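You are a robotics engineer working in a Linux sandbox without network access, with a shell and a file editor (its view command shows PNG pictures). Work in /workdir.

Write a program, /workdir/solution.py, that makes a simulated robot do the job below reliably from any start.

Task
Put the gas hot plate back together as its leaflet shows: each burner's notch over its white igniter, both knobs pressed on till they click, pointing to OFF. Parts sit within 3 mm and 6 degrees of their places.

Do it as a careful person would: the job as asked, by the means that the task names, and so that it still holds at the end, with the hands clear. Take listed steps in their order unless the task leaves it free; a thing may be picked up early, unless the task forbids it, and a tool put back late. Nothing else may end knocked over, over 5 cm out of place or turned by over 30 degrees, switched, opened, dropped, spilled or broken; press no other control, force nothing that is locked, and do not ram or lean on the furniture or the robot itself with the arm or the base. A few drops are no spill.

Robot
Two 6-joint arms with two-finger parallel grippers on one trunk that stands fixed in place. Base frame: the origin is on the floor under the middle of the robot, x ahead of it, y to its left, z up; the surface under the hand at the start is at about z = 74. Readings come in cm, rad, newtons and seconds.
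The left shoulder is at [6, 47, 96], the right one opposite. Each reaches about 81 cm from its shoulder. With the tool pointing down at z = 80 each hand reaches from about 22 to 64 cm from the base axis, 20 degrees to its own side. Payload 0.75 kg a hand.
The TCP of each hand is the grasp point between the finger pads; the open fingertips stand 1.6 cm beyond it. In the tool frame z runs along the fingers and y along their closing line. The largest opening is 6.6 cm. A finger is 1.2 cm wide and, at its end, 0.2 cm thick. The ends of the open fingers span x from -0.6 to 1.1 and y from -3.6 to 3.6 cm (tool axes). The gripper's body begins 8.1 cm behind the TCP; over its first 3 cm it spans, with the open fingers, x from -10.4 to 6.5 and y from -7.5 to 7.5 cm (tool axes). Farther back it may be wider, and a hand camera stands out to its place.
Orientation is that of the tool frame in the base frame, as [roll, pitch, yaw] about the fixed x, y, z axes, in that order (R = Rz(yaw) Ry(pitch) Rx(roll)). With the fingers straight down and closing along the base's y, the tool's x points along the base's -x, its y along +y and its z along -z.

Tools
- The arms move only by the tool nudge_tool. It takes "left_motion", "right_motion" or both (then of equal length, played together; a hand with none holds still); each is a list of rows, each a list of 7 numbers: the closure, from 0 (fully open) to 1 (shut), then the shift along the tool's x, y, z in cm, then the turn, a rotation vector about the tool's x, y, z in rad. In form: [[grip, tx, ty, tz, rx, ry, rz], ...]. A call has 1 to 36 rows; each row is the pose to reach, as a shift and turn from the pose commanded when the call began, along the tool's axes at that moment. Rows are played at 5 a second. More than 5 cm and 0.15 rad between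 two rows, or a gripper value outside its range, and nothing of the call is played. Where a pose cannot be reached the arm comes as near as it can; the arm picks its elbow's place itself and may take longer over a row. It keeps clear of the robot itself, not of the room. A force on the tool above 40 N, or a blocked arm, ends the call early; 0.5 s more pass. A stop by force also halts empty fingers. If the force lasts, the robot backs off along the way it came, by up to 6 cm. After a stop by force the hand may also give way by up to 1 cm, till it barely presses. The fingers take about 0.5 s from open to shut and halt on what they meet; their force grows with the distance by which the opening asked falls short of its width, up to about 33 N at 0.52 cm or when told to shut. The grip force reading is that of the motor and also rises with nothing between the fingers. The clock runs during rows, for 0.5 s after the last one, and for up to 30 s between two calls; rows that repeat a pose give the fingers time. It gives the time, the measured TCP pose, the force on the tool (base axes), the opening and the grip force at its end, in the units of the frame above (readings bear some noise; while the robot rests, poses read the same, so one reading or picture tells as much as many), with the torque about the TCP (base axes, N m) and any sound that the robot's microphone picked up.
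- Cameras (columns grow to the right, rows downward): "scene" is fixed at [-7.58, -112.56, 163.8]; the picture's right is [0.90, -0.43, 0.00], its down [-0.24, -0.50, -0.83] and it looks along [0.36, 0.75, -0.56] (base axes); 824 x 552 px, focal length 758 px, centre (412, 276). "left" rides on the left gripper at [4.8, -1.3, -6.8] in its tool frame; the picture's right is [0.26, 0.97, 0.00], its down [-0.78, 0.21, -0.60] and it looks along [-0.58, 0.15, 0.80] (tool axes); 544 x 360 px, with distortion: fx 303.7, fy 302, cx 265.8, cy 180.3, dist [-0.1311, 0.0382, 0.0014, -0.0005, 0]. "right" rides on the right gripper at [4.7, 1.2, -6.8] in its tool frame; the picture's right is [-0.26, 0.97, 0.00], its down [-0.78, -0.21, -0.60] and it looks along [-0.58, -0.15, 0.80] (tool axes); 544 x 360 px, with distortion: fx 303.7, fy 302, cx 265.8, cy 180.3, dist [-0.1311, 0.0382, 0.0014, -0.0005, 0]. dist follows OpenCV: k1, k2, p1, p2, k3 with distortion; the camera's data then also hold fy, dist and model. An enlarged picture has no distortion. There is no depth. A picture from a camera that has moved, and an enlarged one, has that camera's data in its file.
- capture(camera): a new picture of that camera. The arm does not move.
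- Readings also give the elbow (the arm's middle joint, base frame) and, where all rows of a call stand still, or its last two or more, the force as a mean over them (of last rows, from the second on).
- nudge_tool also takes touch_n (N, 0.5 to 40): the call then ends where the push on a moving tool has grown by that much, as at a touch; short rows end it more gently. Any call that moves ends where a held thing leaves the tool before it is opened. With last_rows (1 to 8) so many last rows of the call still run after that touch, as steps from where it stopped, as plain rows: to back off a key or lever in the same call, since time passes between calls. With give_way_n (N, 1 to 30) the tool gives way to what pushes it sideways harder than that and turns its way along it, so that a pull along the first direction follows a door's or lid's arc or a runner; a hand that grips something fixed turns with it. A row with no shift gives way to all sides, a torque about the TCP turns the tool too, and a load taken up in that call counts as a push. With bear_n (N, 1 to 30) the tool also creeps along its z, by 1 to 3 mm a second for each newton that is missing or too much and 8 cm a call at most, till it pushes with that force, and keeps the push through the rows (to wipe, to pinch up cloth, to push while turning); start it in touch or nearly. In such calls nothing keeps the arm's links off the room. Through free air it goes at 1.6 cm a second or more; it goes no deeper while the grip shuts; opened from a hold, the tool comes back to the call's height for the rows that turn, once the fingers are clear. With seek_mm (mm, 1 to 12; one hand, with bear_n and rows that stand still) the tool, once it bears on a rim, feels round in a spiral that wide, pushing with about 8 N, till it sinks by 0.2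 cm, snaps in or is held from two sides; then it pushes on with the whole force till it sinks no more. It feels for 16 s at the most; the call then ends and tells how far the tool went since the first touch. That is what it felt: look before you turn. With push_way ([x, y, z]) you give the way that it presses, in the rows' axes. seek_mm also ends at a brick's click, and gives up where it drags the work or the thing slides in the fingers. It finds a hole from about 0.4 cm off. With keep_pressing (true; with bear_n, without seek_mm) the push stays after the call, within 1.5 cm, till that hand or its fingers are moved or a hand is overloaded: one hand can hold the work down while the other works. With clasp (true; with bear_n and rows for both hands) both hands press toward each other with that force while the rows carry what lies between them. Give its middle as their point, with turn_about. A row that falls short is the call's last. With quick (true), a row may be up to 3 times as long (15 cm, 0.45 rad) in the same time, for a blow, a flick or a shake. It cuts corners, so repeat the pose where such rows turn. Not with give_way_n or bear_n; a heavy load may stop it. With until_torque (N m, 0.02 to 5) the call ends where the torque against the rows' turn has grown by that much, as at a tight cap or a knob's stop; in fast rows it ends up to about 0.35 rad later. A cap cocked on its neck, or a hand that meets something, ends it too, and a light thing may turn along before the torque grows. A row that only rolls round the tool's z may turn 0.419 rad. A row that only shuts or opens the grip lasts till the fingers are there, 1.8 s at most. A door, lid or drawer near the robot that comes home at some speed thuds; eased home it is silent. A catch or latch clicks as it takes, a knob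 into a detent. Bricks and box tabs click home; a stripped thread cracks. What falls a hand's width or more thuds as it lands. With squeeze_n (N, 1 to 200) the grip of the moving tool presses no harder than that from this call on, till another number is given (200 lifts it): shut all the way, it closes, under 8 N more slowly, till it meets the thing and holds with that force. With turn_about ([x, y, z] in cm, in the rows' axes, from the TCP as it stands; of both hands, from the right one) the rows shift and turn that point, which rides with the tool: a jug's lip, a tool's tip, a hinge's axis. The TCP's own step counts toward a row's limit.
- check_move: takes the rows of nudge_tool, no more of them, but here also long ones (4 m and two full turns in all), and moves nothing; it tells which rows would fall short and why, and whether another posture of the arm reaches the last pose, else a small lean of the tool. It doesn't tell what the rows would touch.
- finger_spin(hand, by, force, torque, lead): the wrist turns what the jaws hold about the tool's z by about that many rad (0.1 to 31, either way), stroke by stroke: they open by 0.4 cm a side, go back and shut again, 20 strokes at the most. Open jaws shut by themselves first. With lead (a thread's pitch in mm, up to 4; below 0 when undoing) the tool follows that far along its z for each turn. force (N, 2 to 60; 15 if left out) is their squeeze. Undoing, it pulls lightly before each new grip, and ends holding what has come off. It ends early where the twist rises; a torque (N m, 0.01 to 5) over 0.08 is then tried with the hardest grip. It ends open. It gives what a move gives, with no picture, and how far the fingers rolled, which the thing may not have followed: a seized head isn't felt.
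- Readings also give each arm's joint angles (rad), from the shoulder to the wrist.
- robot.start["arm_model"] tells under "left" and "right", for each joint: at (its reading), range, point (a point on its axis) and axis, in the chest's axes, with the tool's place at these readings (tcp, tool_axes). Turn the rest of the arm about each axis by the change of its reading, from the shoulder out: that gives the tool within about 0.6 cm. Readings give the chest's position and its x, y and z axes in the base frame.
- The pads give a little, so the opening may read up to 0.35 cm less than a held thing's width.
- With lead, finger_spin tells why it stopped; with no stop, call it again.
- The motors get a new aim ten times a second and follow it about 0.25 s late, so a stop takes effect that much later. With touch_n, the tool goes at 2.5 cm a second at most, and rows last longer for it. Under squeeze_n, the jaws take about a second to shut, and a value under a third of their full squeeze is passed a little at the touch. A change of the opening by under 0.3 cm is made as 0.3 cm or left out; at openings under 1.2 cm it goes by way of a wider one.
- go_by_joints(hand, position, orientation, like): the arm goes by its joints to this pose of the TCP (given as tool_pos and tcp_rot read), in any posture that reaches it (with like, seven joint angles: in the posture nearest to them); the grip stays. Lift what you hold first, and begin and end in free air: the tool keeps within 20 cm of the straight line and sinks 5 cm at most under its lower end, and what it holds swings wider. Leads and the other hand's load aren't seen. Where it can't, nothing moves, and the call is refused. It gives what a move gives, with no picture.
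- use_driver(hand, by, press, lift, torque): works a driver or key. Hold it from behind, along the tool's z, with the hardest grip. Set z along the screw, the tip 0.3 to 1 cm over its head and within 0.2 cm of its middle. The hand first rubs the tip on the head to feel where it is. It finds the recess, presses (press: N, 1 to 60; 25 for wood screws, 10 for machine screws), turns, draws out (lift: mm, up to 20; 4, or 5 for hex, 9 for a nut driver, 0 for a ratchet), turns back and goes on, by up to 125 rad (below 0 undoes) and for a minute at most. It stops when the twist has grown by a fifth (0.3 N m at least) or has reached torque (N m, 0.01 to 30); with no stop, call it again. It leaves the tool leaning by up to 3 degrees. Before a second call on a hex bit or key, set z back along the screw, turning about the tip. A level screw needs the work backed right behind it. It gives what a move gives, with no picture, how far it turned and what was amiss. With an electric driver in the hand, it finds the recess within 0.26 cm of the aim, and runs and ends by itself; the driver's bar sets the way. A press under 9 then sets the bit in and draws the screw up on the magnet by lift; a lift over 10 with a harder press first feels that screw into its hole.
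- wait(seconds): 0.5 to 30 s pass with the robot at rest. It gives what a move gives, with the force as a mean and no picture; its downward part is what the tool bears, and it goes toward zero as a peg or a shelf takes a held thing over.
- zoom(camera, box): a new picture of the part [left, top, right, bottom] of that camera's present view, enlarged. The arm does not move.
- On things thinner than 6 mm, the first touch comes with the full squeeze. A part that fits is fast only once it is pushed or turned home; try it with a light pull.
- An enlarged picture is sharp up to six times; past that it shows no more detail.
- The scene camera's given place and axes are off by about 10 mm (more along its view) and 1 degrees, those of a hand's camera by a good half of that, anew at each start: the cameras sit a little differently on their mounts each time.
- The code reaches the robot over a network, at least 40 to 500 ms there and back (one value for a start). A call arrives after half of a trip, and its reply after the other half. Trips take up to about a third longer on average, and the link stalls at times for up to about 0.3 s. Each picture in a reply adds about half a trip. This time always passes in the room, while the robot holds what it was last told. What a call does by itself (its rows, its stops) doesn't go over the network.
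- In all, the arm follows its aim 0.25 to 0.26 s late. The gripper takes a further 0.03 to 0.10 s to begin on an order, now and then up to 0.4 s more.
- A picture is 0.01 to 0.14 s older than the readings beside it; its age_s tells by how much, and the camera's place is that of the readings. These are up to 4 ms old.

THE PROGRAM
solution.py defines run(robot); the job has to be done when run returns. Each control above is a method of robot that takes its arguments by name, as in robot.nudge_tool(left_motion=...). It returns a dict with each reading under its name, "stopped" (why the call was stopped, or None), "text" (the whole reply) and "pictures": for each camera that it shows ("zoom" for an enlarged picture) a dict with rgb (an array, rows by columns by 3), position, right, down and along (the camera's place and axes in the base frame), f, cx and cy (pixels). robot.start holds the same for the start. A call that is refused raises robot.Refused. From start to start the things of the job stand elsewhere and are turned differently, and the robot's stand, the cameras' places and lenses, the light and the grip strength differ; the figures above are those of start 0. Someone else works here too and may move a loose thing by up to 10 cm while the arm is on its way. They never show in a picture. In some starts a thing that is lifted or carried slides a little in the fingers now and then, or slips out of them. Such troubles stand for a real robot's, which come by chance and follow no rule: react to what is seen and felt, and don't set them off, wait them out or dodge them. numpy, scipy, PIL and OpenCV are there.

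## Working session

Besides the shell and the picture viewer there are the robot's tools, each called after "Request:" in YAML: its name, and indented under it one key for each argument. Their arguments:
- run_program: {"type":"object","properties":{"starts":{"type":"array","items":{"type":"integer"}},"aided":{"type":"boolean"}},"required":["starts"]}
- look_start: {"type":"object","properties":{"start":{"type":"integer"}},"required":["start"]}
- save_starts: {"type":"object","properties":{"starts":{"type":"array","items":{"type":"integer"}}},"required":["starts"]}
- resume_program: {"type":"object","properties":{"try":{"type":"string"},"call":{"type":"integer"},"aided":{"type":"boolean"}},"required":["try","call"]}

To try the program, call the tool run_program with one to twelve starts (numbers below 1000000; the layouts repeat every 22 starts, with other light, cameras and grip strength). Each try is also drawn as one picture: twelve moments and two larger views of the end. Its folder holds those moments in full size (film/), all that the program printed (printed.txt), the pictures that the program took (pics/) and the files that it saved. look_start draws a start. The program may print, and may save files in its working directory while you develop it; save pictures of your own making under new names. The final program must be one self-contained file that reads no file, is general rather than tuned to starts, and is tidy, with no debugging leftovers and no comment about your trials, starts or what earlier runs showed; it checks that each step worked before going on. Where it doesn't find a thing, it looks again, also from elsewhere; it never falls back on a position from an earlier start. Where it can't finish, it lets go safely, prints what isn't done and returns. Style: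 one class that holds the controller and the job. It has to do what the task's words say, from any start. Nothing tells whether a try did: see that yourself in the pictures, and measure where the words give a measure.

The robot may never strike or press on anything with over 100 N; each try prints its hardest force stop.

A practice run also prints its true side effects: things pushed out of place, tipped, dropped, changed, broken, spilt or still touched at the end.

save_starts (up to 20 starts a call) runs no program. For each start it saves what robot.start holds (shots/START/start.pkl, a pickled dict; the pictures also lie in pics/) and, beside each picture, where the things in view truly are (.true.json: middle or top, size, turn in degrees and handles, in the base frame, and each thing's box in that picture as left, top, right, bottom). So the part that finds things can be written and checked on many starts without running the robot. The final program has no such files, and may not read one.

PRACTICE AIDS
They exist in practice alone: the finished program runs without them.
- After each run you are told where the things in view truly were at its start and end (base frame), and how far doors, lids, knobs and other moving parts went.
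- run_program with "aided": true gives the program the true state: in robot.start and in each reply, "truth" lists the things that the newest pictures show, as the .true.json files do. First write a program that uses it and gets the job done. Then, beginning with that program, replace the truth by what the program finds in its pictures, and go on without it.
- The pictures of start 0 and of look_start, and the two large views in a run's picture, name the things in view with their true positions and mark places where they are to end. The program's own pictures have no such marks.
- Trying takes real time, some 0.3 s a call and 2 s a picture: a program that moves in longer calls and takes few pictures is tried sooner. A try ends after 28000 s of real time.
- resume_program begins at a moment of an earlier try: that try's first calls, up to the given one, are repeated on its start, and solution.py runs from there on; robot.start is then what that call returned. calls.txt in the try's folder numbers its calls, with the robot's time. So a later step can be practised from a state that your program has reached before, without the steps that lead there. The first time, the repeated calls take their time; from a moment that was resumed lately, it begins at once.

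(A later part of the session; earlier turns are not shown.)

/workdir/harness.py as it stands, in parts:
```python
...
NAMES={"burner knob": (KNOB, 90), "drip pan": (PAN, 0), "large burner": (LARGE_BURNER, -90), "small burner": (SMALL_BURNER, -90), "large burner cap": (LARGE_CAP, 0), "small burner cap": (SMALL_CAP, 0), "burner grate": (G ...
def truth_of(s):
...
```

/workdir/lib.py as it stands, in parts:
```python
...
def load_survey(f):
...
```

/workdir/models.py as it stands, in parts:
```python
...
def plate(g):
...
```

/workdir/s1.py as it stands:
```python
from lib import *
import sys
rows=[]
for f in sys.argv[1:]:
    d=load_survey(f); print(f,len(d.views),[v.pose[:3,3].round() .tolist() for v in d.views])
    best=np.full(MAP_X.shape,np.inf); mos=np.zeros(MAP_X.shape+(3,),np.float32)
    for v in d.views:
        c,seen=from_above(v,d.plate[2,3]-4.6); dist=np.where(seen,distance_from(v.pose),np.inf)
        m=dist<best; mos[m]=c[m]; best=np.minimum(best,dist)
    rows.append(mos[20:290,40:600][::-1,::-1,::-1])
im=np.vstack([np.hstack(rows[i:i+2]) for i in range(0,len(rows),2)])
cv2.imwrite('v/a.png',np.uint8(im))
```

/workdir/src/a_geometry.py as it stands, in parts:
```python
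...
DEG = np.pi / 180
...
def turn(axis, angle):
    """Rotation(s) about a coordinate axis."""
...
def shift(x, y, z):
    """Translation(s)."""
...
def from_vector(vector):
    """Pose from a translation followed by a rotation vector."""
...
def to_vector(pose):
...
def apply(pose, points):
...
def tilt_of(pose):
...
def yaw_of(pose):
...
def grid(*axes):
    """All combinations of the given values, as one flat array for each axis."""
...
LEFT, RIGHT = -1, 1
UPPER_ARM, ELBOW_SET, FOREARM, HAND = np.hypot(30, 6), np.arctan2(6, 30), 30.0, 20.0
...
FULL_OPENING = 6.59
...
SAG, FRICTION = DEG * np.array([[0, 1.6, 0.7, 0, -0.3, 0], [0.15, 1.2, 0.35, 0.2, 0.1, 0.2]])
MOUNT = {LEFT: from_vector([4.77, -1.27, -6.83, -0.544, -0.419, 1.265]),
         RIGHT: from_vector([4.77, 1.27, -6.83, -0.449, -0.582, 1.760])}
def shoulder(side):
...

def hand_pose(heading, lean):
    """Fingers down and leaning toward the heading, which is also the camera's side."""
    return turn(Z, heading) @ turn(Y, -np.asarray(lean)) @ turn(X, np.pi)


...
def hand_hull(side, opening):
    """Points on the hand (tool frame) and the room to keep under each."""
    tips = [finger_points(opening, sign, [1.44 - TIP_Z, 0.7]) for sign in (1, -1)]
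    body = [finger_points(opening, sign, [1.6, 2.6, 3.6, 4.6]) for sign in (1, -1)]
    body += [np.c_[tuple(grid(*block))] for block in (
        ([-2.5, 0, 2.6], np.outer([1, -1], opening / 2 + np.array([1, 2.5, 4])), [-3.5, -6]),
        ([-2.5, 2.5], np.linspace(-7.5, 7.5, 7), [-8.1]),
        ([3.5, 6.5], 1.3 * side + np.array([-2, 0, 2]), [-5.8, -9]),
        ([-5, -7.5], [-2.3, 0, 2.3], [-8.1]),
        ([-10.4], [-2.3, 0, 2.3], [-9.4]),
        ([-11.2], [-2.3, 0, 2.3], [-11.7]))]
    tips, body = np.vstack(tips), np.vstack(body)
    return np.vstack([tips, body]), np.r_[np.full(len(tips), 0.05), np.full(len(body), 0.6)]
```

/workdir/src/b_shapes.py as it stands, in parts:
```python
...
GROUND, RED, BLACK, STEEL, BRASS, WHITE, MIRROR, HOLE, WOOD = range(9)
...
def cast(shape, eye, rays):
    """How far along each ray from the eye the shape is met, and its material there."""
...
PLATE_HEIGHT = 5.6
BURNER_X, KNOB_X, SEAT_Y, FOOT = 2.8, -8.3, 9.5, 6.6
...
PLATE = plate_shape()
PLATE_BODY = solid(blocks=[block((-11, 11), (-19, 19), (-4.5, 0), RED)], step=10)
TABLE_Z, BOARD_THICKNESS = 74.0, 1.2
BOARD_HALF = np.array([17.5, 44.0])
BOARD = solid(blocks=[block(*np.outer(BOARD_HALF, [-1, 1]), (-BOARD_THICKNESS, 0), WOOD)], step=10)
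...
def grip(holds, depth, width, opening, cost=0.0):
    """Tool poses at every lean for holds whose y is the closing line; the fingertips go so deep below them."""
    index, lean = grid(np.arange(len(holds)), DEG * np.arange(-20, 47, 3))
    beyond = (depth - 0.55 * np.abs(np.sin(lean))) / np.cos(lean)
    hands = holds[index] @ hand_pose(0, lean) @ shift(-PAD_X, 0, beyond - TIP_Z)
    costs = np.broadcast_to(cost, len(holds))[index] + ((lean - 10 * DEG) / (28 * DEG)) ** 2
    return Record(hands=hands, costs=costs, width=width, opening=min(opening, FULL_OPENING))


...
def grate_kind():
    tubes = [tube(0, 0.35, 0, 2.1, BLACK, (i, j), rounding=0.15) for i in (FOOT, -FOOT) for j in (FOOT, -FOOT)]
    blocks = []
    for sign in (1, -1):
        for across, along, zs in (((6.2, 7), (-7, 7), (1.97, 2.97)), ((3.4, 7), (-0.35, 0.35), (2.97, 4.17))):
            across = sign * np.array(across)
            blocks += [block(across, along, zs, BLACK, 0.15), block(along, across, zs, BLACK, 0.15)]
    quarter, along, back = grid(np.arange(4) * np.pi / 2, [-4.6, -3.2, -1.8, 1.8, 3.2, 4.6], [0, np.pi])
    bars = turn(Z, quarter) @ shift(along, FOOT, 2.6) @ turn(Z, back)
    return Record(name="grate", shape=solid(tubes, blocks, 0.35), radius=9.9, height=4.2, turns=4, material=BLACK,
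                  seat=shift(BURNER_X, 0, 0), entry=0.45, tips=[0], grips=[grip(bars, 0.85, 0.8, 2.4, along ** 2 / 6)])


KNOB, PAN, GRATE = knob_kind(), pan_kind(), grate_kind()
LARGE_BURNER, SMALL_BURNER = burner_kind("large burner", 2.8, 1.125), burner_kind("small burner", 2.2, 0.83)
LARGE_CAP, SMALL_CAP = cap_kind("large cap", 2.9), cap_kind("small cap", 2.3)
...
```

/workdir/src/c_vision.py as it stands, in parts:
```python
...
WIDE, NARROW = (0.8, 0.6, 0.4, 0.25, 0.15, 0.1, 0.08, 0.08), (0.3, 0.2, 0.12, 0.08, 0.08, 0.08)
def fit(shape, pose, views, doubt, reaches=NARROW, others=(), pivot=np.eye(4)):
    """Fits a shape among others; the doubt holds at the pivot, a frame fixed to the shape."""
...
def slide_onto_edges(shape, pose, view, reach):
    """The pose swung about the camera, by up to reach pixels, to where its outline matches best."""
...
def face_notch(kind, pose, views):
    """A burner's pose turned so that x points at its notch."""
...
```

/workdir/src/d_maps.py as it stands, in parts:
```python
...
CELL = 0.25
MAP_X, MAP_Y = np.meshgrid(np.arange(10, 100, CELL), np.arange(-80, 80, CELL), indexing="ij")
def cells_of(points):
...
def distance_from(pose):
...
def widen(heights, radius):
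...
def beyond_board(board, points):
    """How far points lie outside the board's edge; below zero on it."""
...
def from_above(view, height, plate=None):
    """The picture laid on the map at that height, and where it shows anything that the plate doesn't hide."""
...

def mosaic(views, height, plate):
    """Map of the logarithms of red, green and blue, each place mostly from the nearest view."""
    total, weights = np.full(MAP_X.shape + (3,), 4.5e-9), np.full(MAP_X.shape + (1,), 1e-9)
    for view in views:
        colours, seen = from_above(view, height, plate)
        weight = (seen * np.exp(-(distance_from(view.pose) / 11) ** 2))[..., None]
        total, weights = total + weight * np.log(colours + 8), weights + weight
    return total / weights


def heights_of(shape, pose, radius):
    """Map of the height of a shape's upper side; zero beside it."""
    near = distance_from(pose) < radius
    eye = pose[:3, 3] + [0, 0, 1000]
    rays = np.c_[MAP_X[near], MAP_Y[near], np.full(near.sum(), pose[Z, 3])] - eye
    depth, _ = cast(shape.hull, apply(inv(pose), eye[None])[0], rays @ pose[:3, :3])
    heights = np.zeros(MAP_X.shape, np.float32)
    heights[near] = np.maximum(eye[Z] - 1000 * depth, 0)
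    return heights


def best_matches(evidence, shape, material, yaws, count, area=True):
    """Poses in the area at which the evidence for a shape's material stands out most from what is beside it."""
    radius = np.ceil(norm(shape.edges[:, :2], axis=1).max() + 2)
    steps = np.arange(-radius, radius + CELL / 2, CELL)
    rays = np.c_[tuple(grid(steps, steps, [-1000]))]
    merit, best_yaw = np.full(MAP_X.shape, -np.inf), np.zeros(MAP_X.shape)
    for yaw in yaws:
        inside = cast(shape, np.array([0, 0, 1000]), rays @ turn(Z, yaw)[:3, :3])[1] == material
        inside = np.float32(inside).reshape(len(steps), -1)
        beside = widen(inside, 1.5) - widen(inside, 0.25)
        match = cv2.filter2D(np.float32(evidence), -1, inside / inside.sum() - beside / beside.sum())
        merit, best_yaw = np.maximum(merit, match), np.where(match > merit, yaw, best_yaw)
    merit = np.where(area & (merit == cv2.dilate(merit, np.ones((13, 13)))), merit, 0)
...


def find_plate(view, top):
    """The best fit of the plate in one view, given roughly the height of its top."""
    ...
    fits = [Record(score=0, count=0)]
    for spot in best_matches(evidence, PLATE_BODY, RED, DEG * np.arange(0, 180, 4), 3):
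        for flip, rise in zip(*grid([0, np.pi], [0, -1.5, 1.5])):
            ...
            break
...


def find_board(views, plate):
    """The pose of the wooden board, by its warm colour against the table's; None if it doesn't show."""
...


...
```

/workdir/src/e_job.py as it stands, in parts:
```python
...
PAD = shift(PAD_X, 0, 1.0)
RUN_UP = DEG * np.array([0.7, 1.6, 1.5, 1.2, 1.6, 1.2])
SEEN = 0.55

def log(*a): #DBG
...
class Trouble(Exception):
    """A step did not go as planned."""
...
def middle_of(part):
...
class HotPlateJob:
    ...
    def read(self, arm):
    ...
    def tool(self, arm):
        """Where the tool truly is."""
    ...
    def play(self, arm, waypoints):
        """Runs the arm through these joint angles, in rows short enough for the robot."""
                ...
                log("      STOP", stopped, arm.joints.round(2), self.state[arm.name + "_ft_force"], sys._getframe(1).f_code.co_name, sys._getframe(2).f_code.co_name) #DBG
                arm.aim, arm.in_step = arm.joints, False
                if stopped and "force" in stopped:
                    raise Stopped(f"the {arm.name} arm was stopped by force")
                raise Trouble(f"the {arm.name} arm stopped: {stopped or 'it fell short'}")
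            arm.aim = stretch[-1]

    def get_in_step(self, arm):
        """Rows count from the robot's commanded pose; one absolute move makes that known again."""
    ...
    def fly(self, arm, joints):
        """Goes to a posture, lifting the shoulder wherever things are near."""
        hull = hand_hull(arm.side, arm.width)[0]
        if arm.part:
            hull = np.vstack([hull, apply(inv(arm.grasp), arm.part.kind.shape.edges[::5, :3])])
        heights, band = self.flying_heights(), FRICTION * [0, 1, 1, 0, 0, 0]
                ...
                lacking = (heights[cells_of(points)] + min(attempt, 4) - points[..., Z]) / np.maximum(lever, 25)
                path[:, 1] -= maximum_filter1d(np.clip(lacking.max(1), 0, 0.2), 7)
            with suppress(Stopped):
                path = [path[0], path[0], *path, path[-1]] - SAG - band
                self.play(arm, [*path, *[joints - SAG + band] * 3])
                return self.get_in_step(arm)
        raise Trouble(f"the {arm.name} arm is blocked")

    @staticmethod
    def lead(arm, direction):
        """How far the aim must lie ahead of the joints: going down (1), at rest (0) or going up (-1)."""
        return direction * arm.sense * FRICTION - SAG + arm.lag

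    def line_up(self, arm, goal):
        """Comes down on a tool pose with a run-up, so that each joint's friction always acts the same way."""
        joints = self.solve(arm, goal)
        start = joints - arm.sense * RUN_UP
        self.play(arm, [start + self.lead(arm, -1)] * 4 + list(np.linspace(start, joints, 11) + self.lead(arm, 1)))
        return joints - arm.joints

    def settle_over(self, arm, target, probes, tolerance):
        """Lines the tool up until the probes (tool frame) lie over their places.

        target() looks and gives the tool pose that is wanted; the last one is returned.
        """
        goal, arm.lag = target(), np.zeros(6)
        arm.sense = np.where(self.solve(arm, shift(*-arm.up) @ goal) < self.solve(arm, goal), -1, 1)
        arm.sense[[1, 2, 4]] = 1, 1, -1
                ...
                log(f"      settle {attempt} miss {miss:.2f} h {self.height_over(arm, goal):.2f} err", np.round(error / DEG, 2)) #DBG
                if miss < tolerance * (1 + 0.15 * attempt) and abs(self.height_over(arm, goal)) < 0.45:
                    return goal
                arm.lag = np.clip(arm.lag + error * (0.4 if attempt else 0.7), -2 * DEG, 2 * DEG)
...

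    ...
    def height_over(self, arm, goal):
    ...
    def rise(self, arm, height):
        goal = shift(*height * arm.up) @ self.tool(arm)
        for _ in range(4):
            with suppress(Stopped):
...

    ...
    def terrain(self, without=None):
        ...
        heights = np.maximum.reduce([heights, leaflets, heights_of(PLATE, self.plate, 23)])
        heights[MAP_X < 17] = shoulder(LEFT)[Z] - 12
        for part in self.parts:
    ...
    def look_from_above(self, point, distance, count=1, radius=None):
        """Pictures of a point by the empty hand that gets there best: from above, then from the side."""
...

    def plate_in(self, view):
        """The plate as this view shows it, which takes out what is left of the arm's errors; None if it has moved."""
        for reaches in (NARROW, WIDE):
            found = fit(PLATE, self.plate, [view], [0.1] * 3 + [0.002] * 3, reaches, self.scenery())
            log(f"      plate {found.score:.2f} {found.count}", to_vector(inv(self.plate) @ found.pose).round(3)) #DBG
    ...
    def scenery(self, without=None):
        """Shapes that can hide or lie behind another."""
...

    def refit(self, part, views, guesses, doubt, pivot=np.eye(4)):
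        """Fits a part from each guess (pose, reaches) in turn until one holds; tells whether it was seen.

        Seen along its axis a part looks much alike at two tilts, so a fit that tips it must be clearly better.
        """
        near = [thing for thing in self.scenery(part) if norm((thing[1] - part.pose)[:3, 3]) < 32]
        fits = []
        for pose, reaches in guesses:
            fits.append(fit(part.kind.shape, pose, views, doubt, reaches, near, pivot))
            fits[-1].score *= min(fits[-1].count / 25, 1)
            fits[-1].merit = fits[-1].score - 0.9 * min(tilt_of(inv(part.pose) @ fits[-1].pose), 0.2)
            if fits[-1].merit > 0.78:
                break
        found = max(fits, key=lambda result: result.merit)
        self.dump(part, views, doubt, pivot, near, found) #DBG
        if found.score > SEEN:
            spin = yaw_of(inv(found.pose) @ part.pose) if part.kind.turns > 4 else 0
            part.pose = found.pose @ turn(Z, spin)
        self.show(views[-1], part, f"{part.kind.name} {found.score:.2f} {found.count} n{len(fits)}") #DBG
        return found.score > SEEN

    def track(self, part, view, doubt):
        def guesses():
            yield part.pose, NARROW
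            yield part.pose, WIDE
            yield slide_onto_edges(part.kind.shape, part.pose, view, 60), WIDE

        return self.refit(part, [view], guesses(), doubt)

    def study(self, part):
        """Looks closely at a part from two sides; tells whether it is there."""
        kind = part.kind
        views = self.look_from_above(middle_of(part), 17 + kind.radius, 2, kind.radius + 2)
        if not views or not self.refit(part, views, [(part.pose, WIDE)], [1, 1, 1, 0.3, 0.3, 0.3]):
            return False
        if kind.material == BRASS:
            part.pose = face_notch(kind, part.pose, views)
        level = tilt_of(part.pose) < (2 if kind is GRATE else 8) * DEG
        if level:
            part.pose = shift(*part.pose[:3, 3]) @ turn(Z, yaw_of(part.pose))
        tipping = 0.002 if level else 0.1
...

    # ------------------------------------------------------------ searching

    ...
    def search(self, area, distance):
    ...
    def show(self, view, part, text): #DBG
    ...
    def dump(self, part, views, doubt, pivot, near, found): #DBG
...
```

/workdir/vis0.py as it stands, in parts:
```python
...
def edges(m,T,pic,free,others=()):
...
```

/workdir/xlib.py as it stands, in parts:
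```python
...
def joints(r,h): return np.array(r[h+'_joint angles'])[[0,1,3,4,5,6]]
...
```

```bash
cd /workdir; cp -r src src_025; python - <<'EOF'
import re
def sub(f,a,b,n=1):
    s=open(f).read(); assert s.count(a)>=1,(f,a); assert n==0 or s.count(a)==n,(f,a,s.count(a)); open(f,'w').write(s.replace(a,b))
A,B,E='src/a_geometry.py','src/b_shapes.py','src/e_job.py'
sub(A,'''MOUNT = {LEFT''','''HEAVY_SAG = DEG * np.array([0, 0.9, 0.2, 0, 0, 0])
LIFTING_REACH = 55.0
PLATFORM_X, PLATFORM_Z = 19.0, 85.5
MOUNT = {LEFT''')
sub(A,'''def hand_pose(heading, lean):''','''def too_far_to_lift(joints):
    """Whether the wrist is so far out that the shoulder can hold a heavy part but not raise it."""
    lift, elbow = joints[..., 1], joints[..., 2]
    return UPPER_ARM * np.sin(lift + ELBOW_SET) + FOREARM * np.sin(lift + elbow) > LIFTING_REACH


def hand_pose(heading, lean):''')
sub(A,'''np.linspace(-7.5, 7.5, 7), [-8.1]),''','''np.linspace(-7.5, 7.5, 7), [-8.1, -11]),
        ([-3, 3], [-3, 3], [-15, -20]),''')
sub(B,"seat=shift(BURNER_X, 0, 0), entry=0.45,","seat=shift(BURNER_X, 0, 0), entry=0.8,")
sub(E,"heights[MAP_X < 17] = shoulder(LEFT)[Z] - 12","heights[MAP_X < PLATFORM_X] = PLATFORM_Z")
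sub(E,'''                arm.aim, arm.in_step = arm.joints, False
''','''                arm.aim, arm.in_step = arm.joints, False
                if arm.part and stopped and "left the tool" in stopped:
                    self.note_release(arm)
''')
sub(E,'''                path[:, 1] -= maximum_filter1d(np.clip(lacking.max(1), 0, 0.2), 7)
            with suppress(Stopped):
                path = [path[0], path[0], *path, path[-1]] - SAG - band
                self.play(arm, [*path, *[joints - SAG + band] * 3])
                return self.get_in_step(arm)
        raise Trouble(f"the {arm.name} arm is blocked")

    @staticmethod
    def lead(arm, direction):
        """How far the aim must lie ahead of the joints: going down (1), at rest (0) or going up (-1)."""
        return direction * arm.sense * FRICTION - SAG + arm.lag
''','''                path[:, 1] -= maximum_filter1d(np.clip(lacking.max(1), 0, 0.2), 7)
                if self.laden(arm):
                    path[:, 1] = path[:, 1].min()
            across = path - band
            if self.laden(arm):
                path[:, 2] -= 2 * DEG
                across = path + band * np.sign(joints[2] - arm.joints[2])
            with suppress(Stopped):
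                self.play(arm, [*[path[0] - band] * 3, *across, across[-1], *[joints + band] * 3] - self.sag(arm))
                return self.get_in_step(arm)
        raise Trouble(f"the {arm.name} arm is blocked")

    @staticmethod
    def laden(arm):
        return arm.part is not None and arm.part.kind is GRATE

    def overloaded(self, arm):
        return self.laden(arm) and too_far_to_lift(arm.joints)

    def sag(self, arm):
        return SAG + HEAVY_SAG * self.laden(arm)

    def lead(self, arm, direction):
        """How far the aim must lie ahead of the joints: going down (1), at rest (0) or going up (-1)."""
        return direction * arm.sense * FRICTION - self.sag(arm) + arm.lag
''')
sub(E,'''        """Goes to a posture, lifting the shoulder wherever things are near."""''','''        """Goes to a posture, lifting the shoulder wherever things are near.

        With a heavy part the shoulder goes up first, rests on the way across and comes down last.
        """''')
sub(E,'''        self.play(arm, [start + self.lead(arm, -1)] * 4 + list(np.linspace(start, joints, 11) + self.lead(arm, 1)))
''','''        aims = np.vstack([[start + self.lead(arm, -1)] * 4, np.linspace(start, joints, 11) + self.lead(arm, 1)])
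        if self.overloaded(arm):
            aims[:, 1] = np.maximum(aims[:, 1], arm.joints[1] - 3.2 * DEG)
        self.play(arm, aims)
''')
sub(E,'''                if miss < tolerance * (1 + 0.15 * attempt) and abs(self.height_over(arm, goal)) < 0.45:
''','''                height = self.height_over(arm, goal)
                if miss < tolerance * (1 + 0.15 * attempt) and (-0.45 < height or self.overloaded(arm)) and height < 0.45:
''')
sub(E,'''        goal = shift(*height * arm.up) @ self.tool(arm)
''','''        goal = shift(*height * arm.up * (not self.overloaded(arm))) @ self.tool(arm)
''')
open(E,'a').write('')
EOF
grep -n "def rise" -A9 src/e_job.py
```

```text
244:    def rise(self, arm, height):
245-        goal = shift(*height * arm.up * (not self.overloaded(arm))) @ self.tool(arm)
246-        for _ in range(4):
247-            with suppress(Stopped):
248-                start = min(self.height_over(arm, goal), 0)
249-                return self.glide(arm, goal, np.linspace(start, 0, 2 + int(-start / 0.5)), -1)
250-        raise Trouble(f"the {arm.name} hand is stuck")
251-
252-    # ------------------------------------------------------------ room
253-
```

```bash
cd /workdir; python - <<'EOF'
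def sub(f,a,b,n=1):
    s=open(f).read(); assert s.count(a)>=1,(f,a); assert n==0 or s.count(a)==n,(f,a,s.count(a)); open(f,'w').write(s.replace(a,b))
A,B,E='src/a_geometry.py','src/b_shapes.py','src/e_job.py'
sub(E,'''        goal = shift(*height * arm.up * (not self.overloaded(arm))) @ self.tool(arm)
''','''        if self.overloaded(arm):
            return None
        goal = shift(*height * arm.up) @ self.tool(arm)
''')
sub(B,'''    return Record(hands=hands, costs=costs, width=width, opening=min(opening, FULL_OPENING))''',
'''    return Record(hands=hands, costs=costs, width=width, opening=min(opening, FULL_OPENING),
                  low=holds[0, Z, 3] - depth)''')
s=open(E).read()
i,j=s.index('    def refit('),s.index('    # ------------------------------------------------------------ searching')
s=s[:i]+'''    def refit(self, part, views, guesses, doubt, pivot=np.eye(4)):
        """Fits a part from guesses (pose, reaches, bar); tells whether it was seen.

        A guess is only tried while no fit has reached its bar. Seen along its axis a part looks
        much alike at two tilts, so a fit that tips it must be clearly better.
        """
        near = [thing for thing in self.scenery(part) if norm((thing[1] - part.pose)[:3, 3]) < 32]
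        best = Record(merit=-1)
        tried = 0 #DBG
        for pose, reaches, bar in guesses:
            if best.merit < bar:
                found = fit(part.kind.shape, pose, views, doubt, reaches, near, pivot)
                found.score *= min(found.count / 20, 1)
                found.merit = found.score - 0.9 * min(tilt_of(inv(part.pose) @ found.pose), 0.2)
                best = max(best, found, key=lambda result: result.merit)
                tried += 1 #DBG
        self.dump(part, views, doubt, pivot, near, best) #DBG
        if best.score > SEEN:
            spin = yaw_of(inv(best.pose) @ part.pose) if part.kind.turns > 4 else 0
            part.pose = best.pose @ turn(Z, spin)
        self.show(views[-1], part, f"{part.kind.name} {best.score:.2f} {best.count} n{tried}") #DBG
        return best.score > SEEN

    def track(self, part, view, doubt):
        slid = slide_onto_edges(part.kind.shape, part.pose, view, 60)
        guesses = [(part.pose, NARROW, CLEAR), (part.pose, WIDE, CLEAR), (slid, WIDE, CLEAR)]
        return self.refit(part, [view], guesses, doubt)

    def study(self, part):
        """Looks closely at a part from two sides; gives the views, or None if it isn't there."""
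        kind = part.kind
        views = self.look_from_above(middle_of(part), 17 + kind.radius, 2, kind.radius + 2)
        if not views or not self.refit(part, views, [(part.pose, WIDE, CLEAR)], [1, 1, 1, 0.3, 0.3, 0.3]):
            return None
        if kind.material == BRASS:
            part.pose = face_notch(kind, part.pose, views)
        level = tilt_of(part.pose) < (2 if kind is GRATE else 8) * DEG
        if level:
            part.pose = shift(*part.pose[:3, 3]) @ turn(Z, yaw_of(part.pose))
        doubt = [0.3, 0.3, 0.3, *[0.002 if level else 0.1] * 2, 0.1]
        return views if self.refit(part, views, [(part.pose, NARROW, CLEAR)], doubt) else None

    def measure_held(self, arm, view):
        """Learns how the part lies in the fingers."""
        part, tool, pivot = arm.part, self.tool(arm), arm.planned @ PAD

        def swung(*angles):
            return tool @ PAD @ from_vector(arm.slip + [0, 0, 0, *angles]) @ inv(pivot)

        part.pose = swung(0, 0, 0)
        guesses = [(part.pose, NARROW, CLEAR), *[(swung(0, 0, spin), WIDE, CLEAR) for spin in (0, 0.15, -0.15)]]
        guesses += [(swung(*tip, 0), WIDE, SEEN) for tip in ((0, 0.2), (0, -0.2), (0.2, 0), (-0.2, 0))]
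        if not self.refit(part, [view], guesses, [0.2, 0.04, 0.2, 0.02, 0.025, 0.06], pivot):
            raise Trouble(f"the {part.kind.name} has slipped")
        arm.grasp = inv(part.pose) @ tool
        slip = to_vector(inv(PAD) @ inv(arm.grasp) @ pivot) * [1, 0, 1, 1, 1, 1]
        log(f"      held width {arm.width}", to_vector(inv(PAD) @ inv(arm.grasp) @ pivot).round(3)) #DBG
        if norm((slip - arm.slip) * [1, 1, 1, 4, 4, 4]) > 0.3:
            arm.slip = slip

    def is_seated(self, seat, views):
        """Whether the part, as just measured in these views, sits in its place."""
        kind, part = seat.kind, seat.part
        if norm((self.plate @ seat.pose - part.pose)[:3, 3]) > 1.5 or (plate := self.plate_in(views)) is None:
            return False
        error = inv(plate @ seat.pose) @ part.pose
        period = 2 * np.pi / kind.turns
        yaw = 0 if kind.turns > 4 else (yaw_of(error) + period / 2) % period - period / 2
        log(f"      seat error", error[:3, 3].round(2), f"tilt {tilt_of(error) / DEG:.1f} yaw {yaw / DEG:.1f}") #DBG
        return (norm(error[:2, 3]) < 0.24 and abs(error[Z, 3]) < 0.22 and tilt_of(error) < 3.5 * DEG
                and abs(yaw) < 4.8 * DEG and (kind is not KNOB or part.clicked))

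'''+s[j:]
open(E,'w').write(s)
sub(E,"SEEN = 0.55","SEEN, CLEAR = 0.55, 0.78")
sub(E,'''    def plate_in(self, view):
        """The plate as this view shows it, which''','''    def plate_in(self, views):
        """The plate as these views show it, which''')
sub(E,"found = fit(PLATE, self.plate, [view], [0.1] * 3","found = fit(PLATE, self.plate, views, [0.1] * 3")
EOF
ls runs/02[45]_start*/survey*.pkl | paste -sd' '; grep -h "found\|SURVEY\|TROUBLE" runs/025_start9/log.txt | head -60 | cut -c1-80 | awk '{$1=$1};1' | paste -sd'|'
```

```text
runs/024_start0/survey1.pkl runs/024_start1/survey1.pkl runs/024_start1/survey2.pkl runs/024_start18/survey1.pkl runs/024_start18/survey2.pkl runs/024_start18/survey3.pkl runs/024_start18/survey4.pkl runs/024_start7/survey1.pkl runs/024_start7/survey2.pkl runs/025_start1/survey1.pkl runs/025_start1/survey10.pkl runs/025_start1/survey11.pkl runs/025_start1/survey12.pkl runs/025_start1/survey13.pkl runs/025_start1/survey14.pkl runs/025_start1/survey15.pkl runs/025_start1/survey16.pkl runs/025_start1/survey17.pkl runs/025_start1/survey18.pkl runs/025_start1/survey19.pkl runs/025_start1/survey2.pkl runs/025_start1/survey20.pkl runs/025_start1/survey21.pkl runs/025_start1/survey22.pkl runs/025_start1/survey3.pkl runs/025_start1/survey4.pkl runs/025_start1/survey5.pkl runs/025_start1/survey6.pkl runs/025_start1/survey7.pkl runs/025_start1/survey8.pkl runs/025_start1/survey9.pkl runs/025_start11/survey1.pkl runs/025_start11/survey2.pkl runs/025_start2/survey1.pkl runs/025_start20/survey1.pkl runs/025_start20/survey2.pkl runs/025_start7/survey1.pkl runs/025_start9/survey1.pkl runs/025_start9/survey10.pkl runs/025_start9/survey11.pkl runs/025_start9/survey12.pkl runs/025_start9/survey13.pkl runs/025_start9/survey14.pkl runs/025_start9/survey15.pkl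 runs/025_start9/survey16.pkl runs/025_start9/survey17.pkl runs/025_start9/survey18.pkl runs/025_start9/survey19.pkl runs/025_start9/survey2.pkl runs/025_start9/survey20.pkl runs/025_start9/survey21.pkl runs/025_start9/survey22.pkl runs/025_start9/survey23.pkl runs/025_start9/survey24.pkl runs/025_start9/survey25.pkl runs/025_start9/survey26.pkl runs/025_start9/survey27.pkl runs/025_start9/survey28.pkl runs/025_start9/survey29.pkl runs/025_start9/survey3.pkl runs/025_start9/survey30.pkl runs/025_start9/survey31.pkl runs/025_start9/survey32.pkl runs/025_start9/survey33.pkl runs/025_start9/survey34.pkl runs/025_start9/survey35.pkl runs/025_start9/survey36.pkl runs/025_start9/survey37.pkl runs/025_start9/survey4.pkl runs/025_start9/survey5.pkl runs/025_start9/survey6.pkl runs/025_start9/survey7.pkl runs/025_start9/survey8.pkl runs/025_start9/survey9.pkl
SURVEY 1 11|found grate 0.99 [53.9 35.1 75. ] tilt 4 yaw 79|found grate 0.92 [ 53.7 -35.9 75.6] tilt 1 yaw -0|found drip pan 0.93 [ 37.2 -42. 75.6] tilt 1 yaw 1|found small burner 0.84 [33.8 -4.9 75.4] tilt 4 yaw -65|found large cap 0.83 [28.3 5.7 75.4] tilt 3 yaw -0|found small cap 0.78 [ 27.3 -26.4 75.1] tilt 41 yaw 5|found knob 0.78 [27. -4.9 74.7] tilt 29 yaw -91|SURVEY 2 12|found large burner 0.62 [58.9 20.2 75.6] tilt 2 yaw -114|SURVEY 3 12|SURVEY 4 12|SURVEY 5 10|found drip pan 0.72 [32.7 35.5 75.5] tilt 1 yaw -3|found knob 0.64 [34.4 -4.7 75.6] tilt 34 yaw 121|TROUBLE no knob was found|SURVEY 6 12|found knob 0.71 [33.6 -5.4 75.2] tilt 32 yaw 77|SURVEY 7 12|found knob 0.64 [58.9 21.4 75.5] tilt 3 yaw -142|SURVEY 8 12|SURVEY 9 10|TROUBLE no knob was found|SURVEY 10 12|SURVEY 11 12|SURVEY 12 12|SURVEY 13 11|found knob 0.66 [33.9 -4.3 75.5] tilt 37 yaw -41|TROUBLE no knob was found|SURVEY 14 12|SURVEY 15 11|SURVEY 16 12|SURVEY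 17 11|TROUBLE no knob was found|SURVEY 18 12|found knob 0.65 [34.4 -4.7 75.4] tilt 32 yaw -169|SURVEY 19 12|found knob 0.76 [58.8 22. 75.4] tilt 35 yaw -46|SURVEY 20 12|SURVEY 21 11|found knob 0.61 [34.3 -4.5 75.5] tilt 34 yaw 126|TROUBLE no knob was found|SURVEY 22 12|found knob 0.68 [33.6 -5.4 75.2] tilt 31 yaw 79|SURVEY 23 12|SURVEY 24 12|SURVEY 25 10|found knob 0.63 [33.9 -4.3 75.5] tilt 37 yaw -46|TROUBLE the knob cannot be brought to its place|SURVEY 26 3|SURVEY 27 11|found knob 0.72 [58.9 21.5 75.7] tilt 32 yaw -45|SURVEY 28 12|SURVEY 29 10|found knob 0.69 [33.4 -4.6 75.4] tilt 33 yaw 1|TROUBLE no knob was found|SURVEY 30 12|SURVEY 31 12|SURVEY 32 12|SURVEY 33 10
```

```bash
cd /workdir; python s1.py runs/025_start9/survey1.pkl runs/025_start11/survey1.pkl runs/025_start7/survey1.pkl runs/025_start2/survey1.pkl runs/025_start1/survey1.pkl runs/025_start20/survey1.pkl | cut -c1-260
```

```text
runs/025_start9/survey1.pkl 11 [[39.0, -41.0, 107.0], [39.0, 23.0, 107.0], [26.0, -7.0, 106.0], [56.0, -37.0, 107.0], [53.0, 25.0, 107.0], [35.0, 4.0, 107.0], [31.0, 35.0, 106.0], [58.0, -48.0, 107.0], [56.0, -18.0, 106.0], [62.0, 45.0, 107.0], [51.0, 8.0, 104
runs/025_start11/survey1.pkl 11 [[44.0, -43.0, 107.0], [44.0, 24.0, 107.0], [42.0, -14.0, 106.0], [32.0, -0.0, 107.0], [55.0, 29.0, 107.0], [59.0, -46.0, 107.0], [61.0, -25.0, 106.0], [57.0, 9.0, 104.0], [30.0, 30.0, 107.0], [63.0, 44.0, 107.0], [32.0, -50.0, 
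runs/025_start7/survey1.pkl 12 [[43.0, -38.0, 107.0], [43.0, 28.0, 107.0], [43.0, -10.0, 106.0], [59.0, -42.0, 106.0], [59.0, 35.0, 107.0], [35.0, 7.0, 107.0], [59.0, -26.0, 107.0], [61.0, 17.0, 106.0], [58.0, 47.0, 107.0], [30.0, 34.0, 107.0], [34.0, -52.0, 1
runs/025_start2/survey1.pkl 12 [[40.0, -33.0, 107.0], [40.0, 31.0, 107.0], [31.0, -2.0, 106.0], [57.0, -29.0, 106.0], [58.0, 35.0, 107.0], [35.0, 11.0, 107.0], [33.0, 45.0, 106.0], [58.0, -39.0, 107.0], [59.0, 47.0, 107.0], [52.0, -9.0, 104.0], [58.0, 18.0, 10
runs/025_start1/survey1.pkl 10 [[50.0, -44.0, 107.0], [50.0, 20.0, 107.0], [51.0, -21.0, 106.0], [62.0, 35.0, 106.0], [61.0, -42.0, 107.0], [37.0, -6.0, 107.0], [57.0, 10.0, 101.0], [62.0, -19.0, 104.0], [63.0, -56.0, 106.0], [63.0, -15.0, 104.0]]
runs/025_start20/survey1.pkl 11 [[45.0, -50.0, 107.0], [44.0, 15.0, 107.0], [45.0, -25.0, 107.0], [55.0, 30.0, 107.0], [32.0, -0.0, 107.0], [60.0, -53.0, 106.0], [57.0, 8.0, 104.0], [58.0, -31.0, 106.0], [63.0, -21.0, 106.0], [33.0, 31.0, 107.0], [33.0, -57.0,
```

View /workdir/v/a.png

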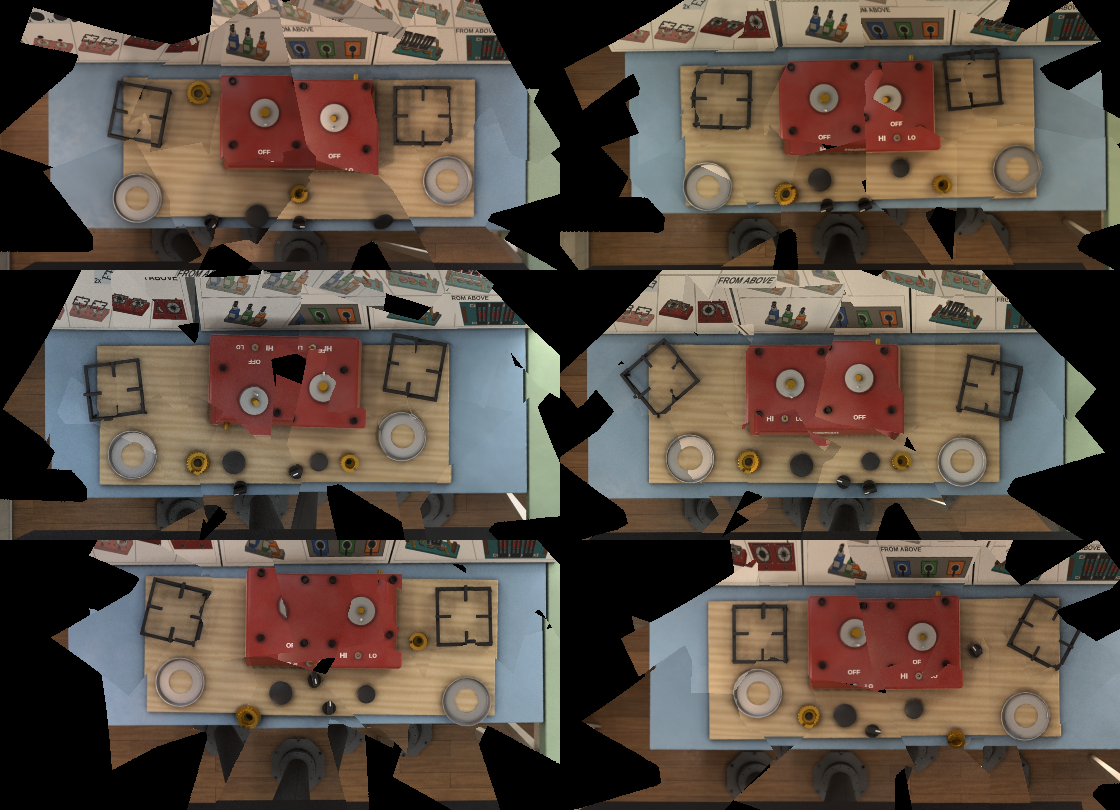

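```bash
cd /workdir; python - <<'EOF'
D='src/d_maps.py'
s=open(D).read()
i,j=s.index('def mosaic('),s.index('def heights_of(')
s=s[:i]+'''def mosaic(views, height, plate):
    """Map of the logarithms of red, green and blue, each place mostly from the nearest view; nan where none shows it."""
    total, weights = np.zeros(MAP_X.shape + (3,)), np.zeros(MAP_X.shape + (1,))
    for view in views:
        colours, seen = from_above(view, height, plate)
        weight = (seen * np.exp(-(distance_from(view.pose) / 11) ** 2))[..., None]
        total, weights = total + weight * np.log(colours + 8), weights + weight
    return total / np.where(weights > 1e-9, weights, np.nan)


'''+s[j:]
i,j=s.index('def best_matches('),s.index('def find_plate(')
s=s[:i]+'''def best_matches(evidence, shape, material, yaws, least, area=True):
    """Poses in the area at which the evidence for a shape's material stands out from what is beside it, best first."""
    radius = np.ceil(norm(shape.edges[:, :2], axis=1).max() + 2)
    steps = np.arange(-radius, radius + CELL / 2, CELL)
    rays = np.c_[tuple(grid(steps, steps, [-1000]))]
    known, evidence = np.float32(np.isfinite(evidence)), np.float32(np.nan_to_num(evidence))

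    def mean_over(patch):
        share = cv2.filter2D(known, -1, patch / patch.sum())
        return cv2.filter2D(evidence, -1, patch / patch.sum()) / np.where(share > 0.4, share, np.nan)

    merit, best_yaw = np.zeros(MAP_X.shape), np.zeros(MAP_X.shape)
    for yaw in yaws:
        inside = cast(shape, np.array([0, 0, 1000]), rays @ turn(Z, yaw)[:3, :3])[1] == material
        inside = np.float32(inside).reshape(len(steps), -1)
        match = mean_over(inside) - mean_over(widen(inside, 1.5) - widen(inside, 0.25))
        merit, best_yaw = np.fmax(merit, match), np.where(match > merit, yaw, best_yaw)
    peaks = zip(*np.nonzero(area & (merit > least) & (merit == cv2.dilate(merit, np.ones((13, 13))))))
    global MERIT; MERIT = merit #DBG
    return [shift(MAP_X[cell], MAP_Y[cell], 0) @ turn(Z, best_yaw[cell])
            for cell in sorted(peaks, key=lambda cell: -merit[cell])]


'''+s[j:]
s=s.replace("DEG * np.arange(0, 180, 4), 3):","DEG * np.arange(0, 180, 4), 0.05)[:3]:")
i=s.index('def find_board(')
s=s[:i]+'''def warmth_of(colours, plate):
    """Map of how much more red than blue the colours are, counted from the wood around the plate."""
    warmth, distance = colours[..., 0] - colours[..., 2], distance_from(plate)
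    around = warmth[(distance > 20) & (distance < 32) & (np.abs(MAP_X - plate[X, 3] + 6) < 14)]
    return warmth - np.median(around[np.isfinite(around)])


def find_board(views, plate):
    """The pose of the wooden board, by its warm colour against the table's; None if it doesn't show."""
    level = plate[Z, 3] - PLATE_HEIGHT
    evidence = np.nan_to_num(np.clip(warmth_of(mosaic(views, level, plate), plate), -0.5, 0))
    spots = best_matches(evidence, BOARD, WOOD, DEG * np.arange(-8, 9, 1), 0.05, distance_from(plate) < 20)
    return shift(0, 0, level) @ spots[0] if spots else None


def likely_spots(kind, colours, plate, area):
    """Where in the area a mosaic's colours suggest a part of this kind."""
    evidence, least = {BLACK: (-colours.max(-1), 0.1),
                       BRASS: (colours[..., 1] - colours[..., 2], 0.1),
                       STEEL: (-np.minimum(np.abs(warmth_of(colours, plate) + 0.45), 0.4), 0.05)}[kind.material]
    yaws = DEG * np.arange(0, 90, 4) if kind is GRATE else [0]
    return best_matches(evidence, kind.shape, kind.material, yaws, least, area)


def recognise(kind, spot, view, others):
    """The best fit of a part that lies about at a spot, level or tipped over an edge."""
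    middle = spot @ shift(0, 0, kind.height / 2)
    tipping = min(BOARD_THICKNESS / kind.radius, 0.55)
    best = Record(score=0)
    for tip in (np.eye(4), *turn(Y, [-tipping, tipping]), *turn(X, [-tipping, tipping])):
        for yaw in np.arange(0, 360, 45) * DEG if kind is KNOB else [0]:
            pose = shift(*middle[:3, 3]) @ tip @ turn(Z, yaw_of(spot) + yaw) @ shift(0, 0, -kind.height / 2)
            found = fit(kind.shape, pose, [view], [1, 1, 0.25, 0.1, 0.1, 0.3], WIDE, others)
            if kind.material == BRASS and found.score > 0.3:
                pose = face_notch(kind, found.pose, [view])
                found = fit(kind.shape, pose, [view], [0.3, 0.3, 0.2, 0.05, 0.05, 0.1], NARROW, others)
            found.score *= min(found.count / 40, 1)
            best = max(best, found, key=lambda result: result.score)
        if best.score > 0.85:
            break
    return best


'''
open(D,'w').write(s)
EOF
cat > s2.py <<'EOF'
exec(open('harness.py').read())
exec(open('lib.py').read().split('from mont import mont')[1])
for f in sys.argv[1:]:
    d=load_survey(f); t0=time.time(); plate=d.plate; s=int(re.search(r'start(\d+)',f)[1]); truth=truth_of(s)
    board=find_board(d.views,plate); tb=[t for t in truth if t['name']=='hot plate board'][0]
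    print(f,'board',board[:2,3],round(yaw_of(board)/DEG),tb['centre'][:2],tb['yaw'],f'{time.time()-t0:.1f}s')
    P=np.dstack([MAP_X,MAP_Y,0*MAP_X]); local=apply(inv(board),P)
    area=beyond_board(board,P)<4
    table=local[...,0]>-BOARD_HALF[0]-2.5
    ground=np.maximum(board[Z, 3], heights_of(PLATE_BODY, plate, 23))
    for kind in (GRATE,PAN,LARGE_BURNER,SMALL_BURNER,LARGE_CAP,SMALL_CAP,KNOB):
        col=mosaic(d.views,ground+0.65*kind.height,plate); col[~table]=np.nan
        out=[]
        for spot in likely_spots(kind,col,plate,area&table)[:8 if kind.material==BLACK and kind is not GRATE else 4]:
            m=MERIT[cells_of(spot[:3,3])]
            T=[t for t in truth if t['name'] in NAMES and norm(np.array(t['centre'][:2])-spot[:2,3])<2.5]
            ok=T and NAMES[T[0]['name']][0] is kind
            out.append(f"{m:.2f}"+(f"*{norm(np.array(T[0]['centre'][:2])-spot[:2,3]):.1f}" if ok else ''.join(w[0] for w in T[0]['name'].split()) if T else 'P' if ground[cells_of(spot[:3,3])]>78 else ''))
        print('  ',kind.name,' '.join(out))
EOF
python s2.py runs/025_start{9,11,7,2,1,20}/survey1.pkl runs/024_start{0,18}/survey1.pkl
```

```text
runs/025_start9/survey1.pkl board [45.25 -5.  ] 0 [45.7, -4.8] -90.0 1.2s
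   grate 0.83*0.4 0.71*0.4 0.39 0.36
   drip pan 0.25*0.4 0.17*0.3 0.06 0.06
   large burner 0.78*0.5 0.41sb 0.20 0.19dp
   small burner 0.75*0.5 0.55lb 0.20 0.18P
   large cap 0.97sbc 0.88bk 0.86bk 0.67*0.5 0.33P 0.32 0.30 0.30
   small cap 0.99*0.8 0.97bk 0.95bk 0.56lbc 0.41P 0.39 0.37 0.36
   knob 0.93*0.2 0.91sbc 0.81*0.5 0.55lbc 0.45 0.45 0.45 0.42
runs/025_start11/survey1.pkl board [49.5  -4.75] 1 [50.2, -5.0] -89.0 1.3s
   grate 0.90*0.9 0.69*0.7 0.35 0.31
   drip pan 0.22*1.0 0.21*0.6 0.08 0.06
   large burner 0.87*0.8 0.49sb 0.21dp 0.18
   small burner 0.79*0.7 0.65lb 0.18P 0.18P
   large cap 0.90bk 0.83*0.6 0.80bk 0.76sbc 0.48 0.47 0.37 0.35sb
   small cap 0.99bk 0.91bk 0.85*0.7 0.60lbc 0.53 0.52 0.42sb 0.39
   knob 0.99*0.3 0.98*0.0 0.66sbc 0.53 0.53lbc 0.48sb 0.47 0.46lb
runs/025_start7/survey1.pkl board [46.25  1.5 ] 0 [45.8, 1.0] -90.0 1.1s
   grate 0.89*1.0 0.70*0.5 0.39 0.34
   drip pan 0.30*0.4 0.25*0.9 0.09 0.07
   large burner 0.77*0.5 0.43sb 0.19dp 0.18dp
   small burner 0.73*0.7 0.56lb 0.20P 0.19
   large cap 0.96bk 0.86*0.6 0.67sbc 0.48bk 0.40 0.39P 0.36 0.36
   small cap 1.12bk 0.76*0.6 0.72bk 0.59lbc 0.52P 0.50 0.46 0.40
   knob 1.21*1.2 0.84*0.9 0.63P 0.58sbc 0.54 0.51lbc 0.50 0.49lb
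runs/025_start2/survey1.pkl board [46.5   3.75] 0 [46.6, 3.4] -90.0 1.0s
   grate 0.68*0.3 0.66*0.5 0.29 0.29
   drip pan 0.25*0.1 0.22*0.4 0.09 0.07
   large burner 0.81*0.3 0.49sb 0.20dp 0.17
   small burner 0.80*0.3 0.61lb 0.19 0.18P
   large cap 0.92*0.4 0.84bk 0.75sbc 0.56bk 0.38 0.35 0.34 0.33
   small cap 0.96bk 0.92*0.2 0.70bk 0.62lbc 0.45 0.39 0.36 0.36
   knob 1.01*0.5 0.84*0.2 0.73sbc 0.54lbc 0.50P 0.48 0.47lb 0.46
runs/025_start1/survey1.pkl board [ 56.25 -10.25] -1 [55.8, -10.7] -91.0 1.0s
   grate 1.07*0.6 0.96*0.4 0.46 0.44*2.0
   drip pan 0.24*0.5 0.23*0.2 0.08 0.08
   large burner 0.90*0.3 0.43sb 0.21P 0.19dp
   small burner 0.74*0.5 0.72lb 0.34P 0.18
   large cap 0.84*0.0 0.78sbc 0.68bk 0.53bk 0.41lb 0.39lb 0.35 0.33
   small cap 0.96*0.2 0.79bk 0.74bk 0.57lbc 0.48lb 0.42 0.41 0.37
   knob 0.89*0.4 0.86*0.2 0.73sbc 0.64lb 0.52 0.49lbc 0.47 0.47
runs/025_start20/survey1.pkl board [ 50.5  -11.25] 1 [50.6, -11.1] -90.0 1.1s
   grate 0.86*0.3 0.81*0.3 0.34 0.34
   drip pan 0.28*0.2 0.24*0.2 0.09 0.07
   large burner 0.77*0.3 0.52sb 0.19dp 0.18dp
   small burner 0.95*0.2 0.63lb 0.19P 0.19P
   large cap 0.84*0.3 0.70sbc 0.57bk 0.50bk 0.37 0.35sb 0.34 0.27
   small cap 0.72*0.3 0.70bk 0.66bk 0.56lbc 0.44 0.39 0.35 0.33
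   knob 0.83*0.2 0.75*0.3 0.52sbc 0.49 0.47lbc 0.46 0.45lb 0.43
runs/024_start0/survey1.pkl board [49.75 -5.  ] 1 [50.1, -5.0] -89.0 1.0s
   grate 1.13*0.6 0.72*0.5 0.48*2.1 0.46
   drip pan 0.30*0.5 0.19*0.5 0.08 0.06
   large burner 0.85*0.5 0.54sb 0.20 0.19dp
   small burner 0.82*0.5 0.63lb 0.28P 0.26
   large cap 0.87*0.6 0.83bk 0.68sbc 0.47bk 0.37sb 0.37 0.33 0.33
   small cap 0.93bk 0.89*0.5 0.74bk 0.64lbc 0.44P 0.41 0.41sb 0.39
   knob 1.12 0.88*0.4 0.88*0.6 0.70sbc 0.59P 0.55lbc 0.46 0.46
runs/024_start18/survey1.pkl board [49.75 -7.  ] -1 [49.7, -7.0] -91.0 1.1s
   grate 0.85*0.3 0.83*0.0 0.43 0.37
   drip pan 0.25*0.1 0.21*0.3 0.06 0.06
   large burner 0.84*0.2 0.54sb 0.19P 0.18dp
   small burner 0.85*0.1 0.65lb 0.26P 0.21
   large cap 0.78sbc 0.73*0.4 0.55bk 0.47bk 0.34 0.32sb 0.30 0.30
   small cap 0.88*0.1 0.81bk 0.69bk 0.58lbc 0.41 0.39P 0.38 0.37
   knob 0.97*0.5 0.78*0.0 0.67sbc 0.51lbc 0.51lb 0.51 0.48P 0.47P
```

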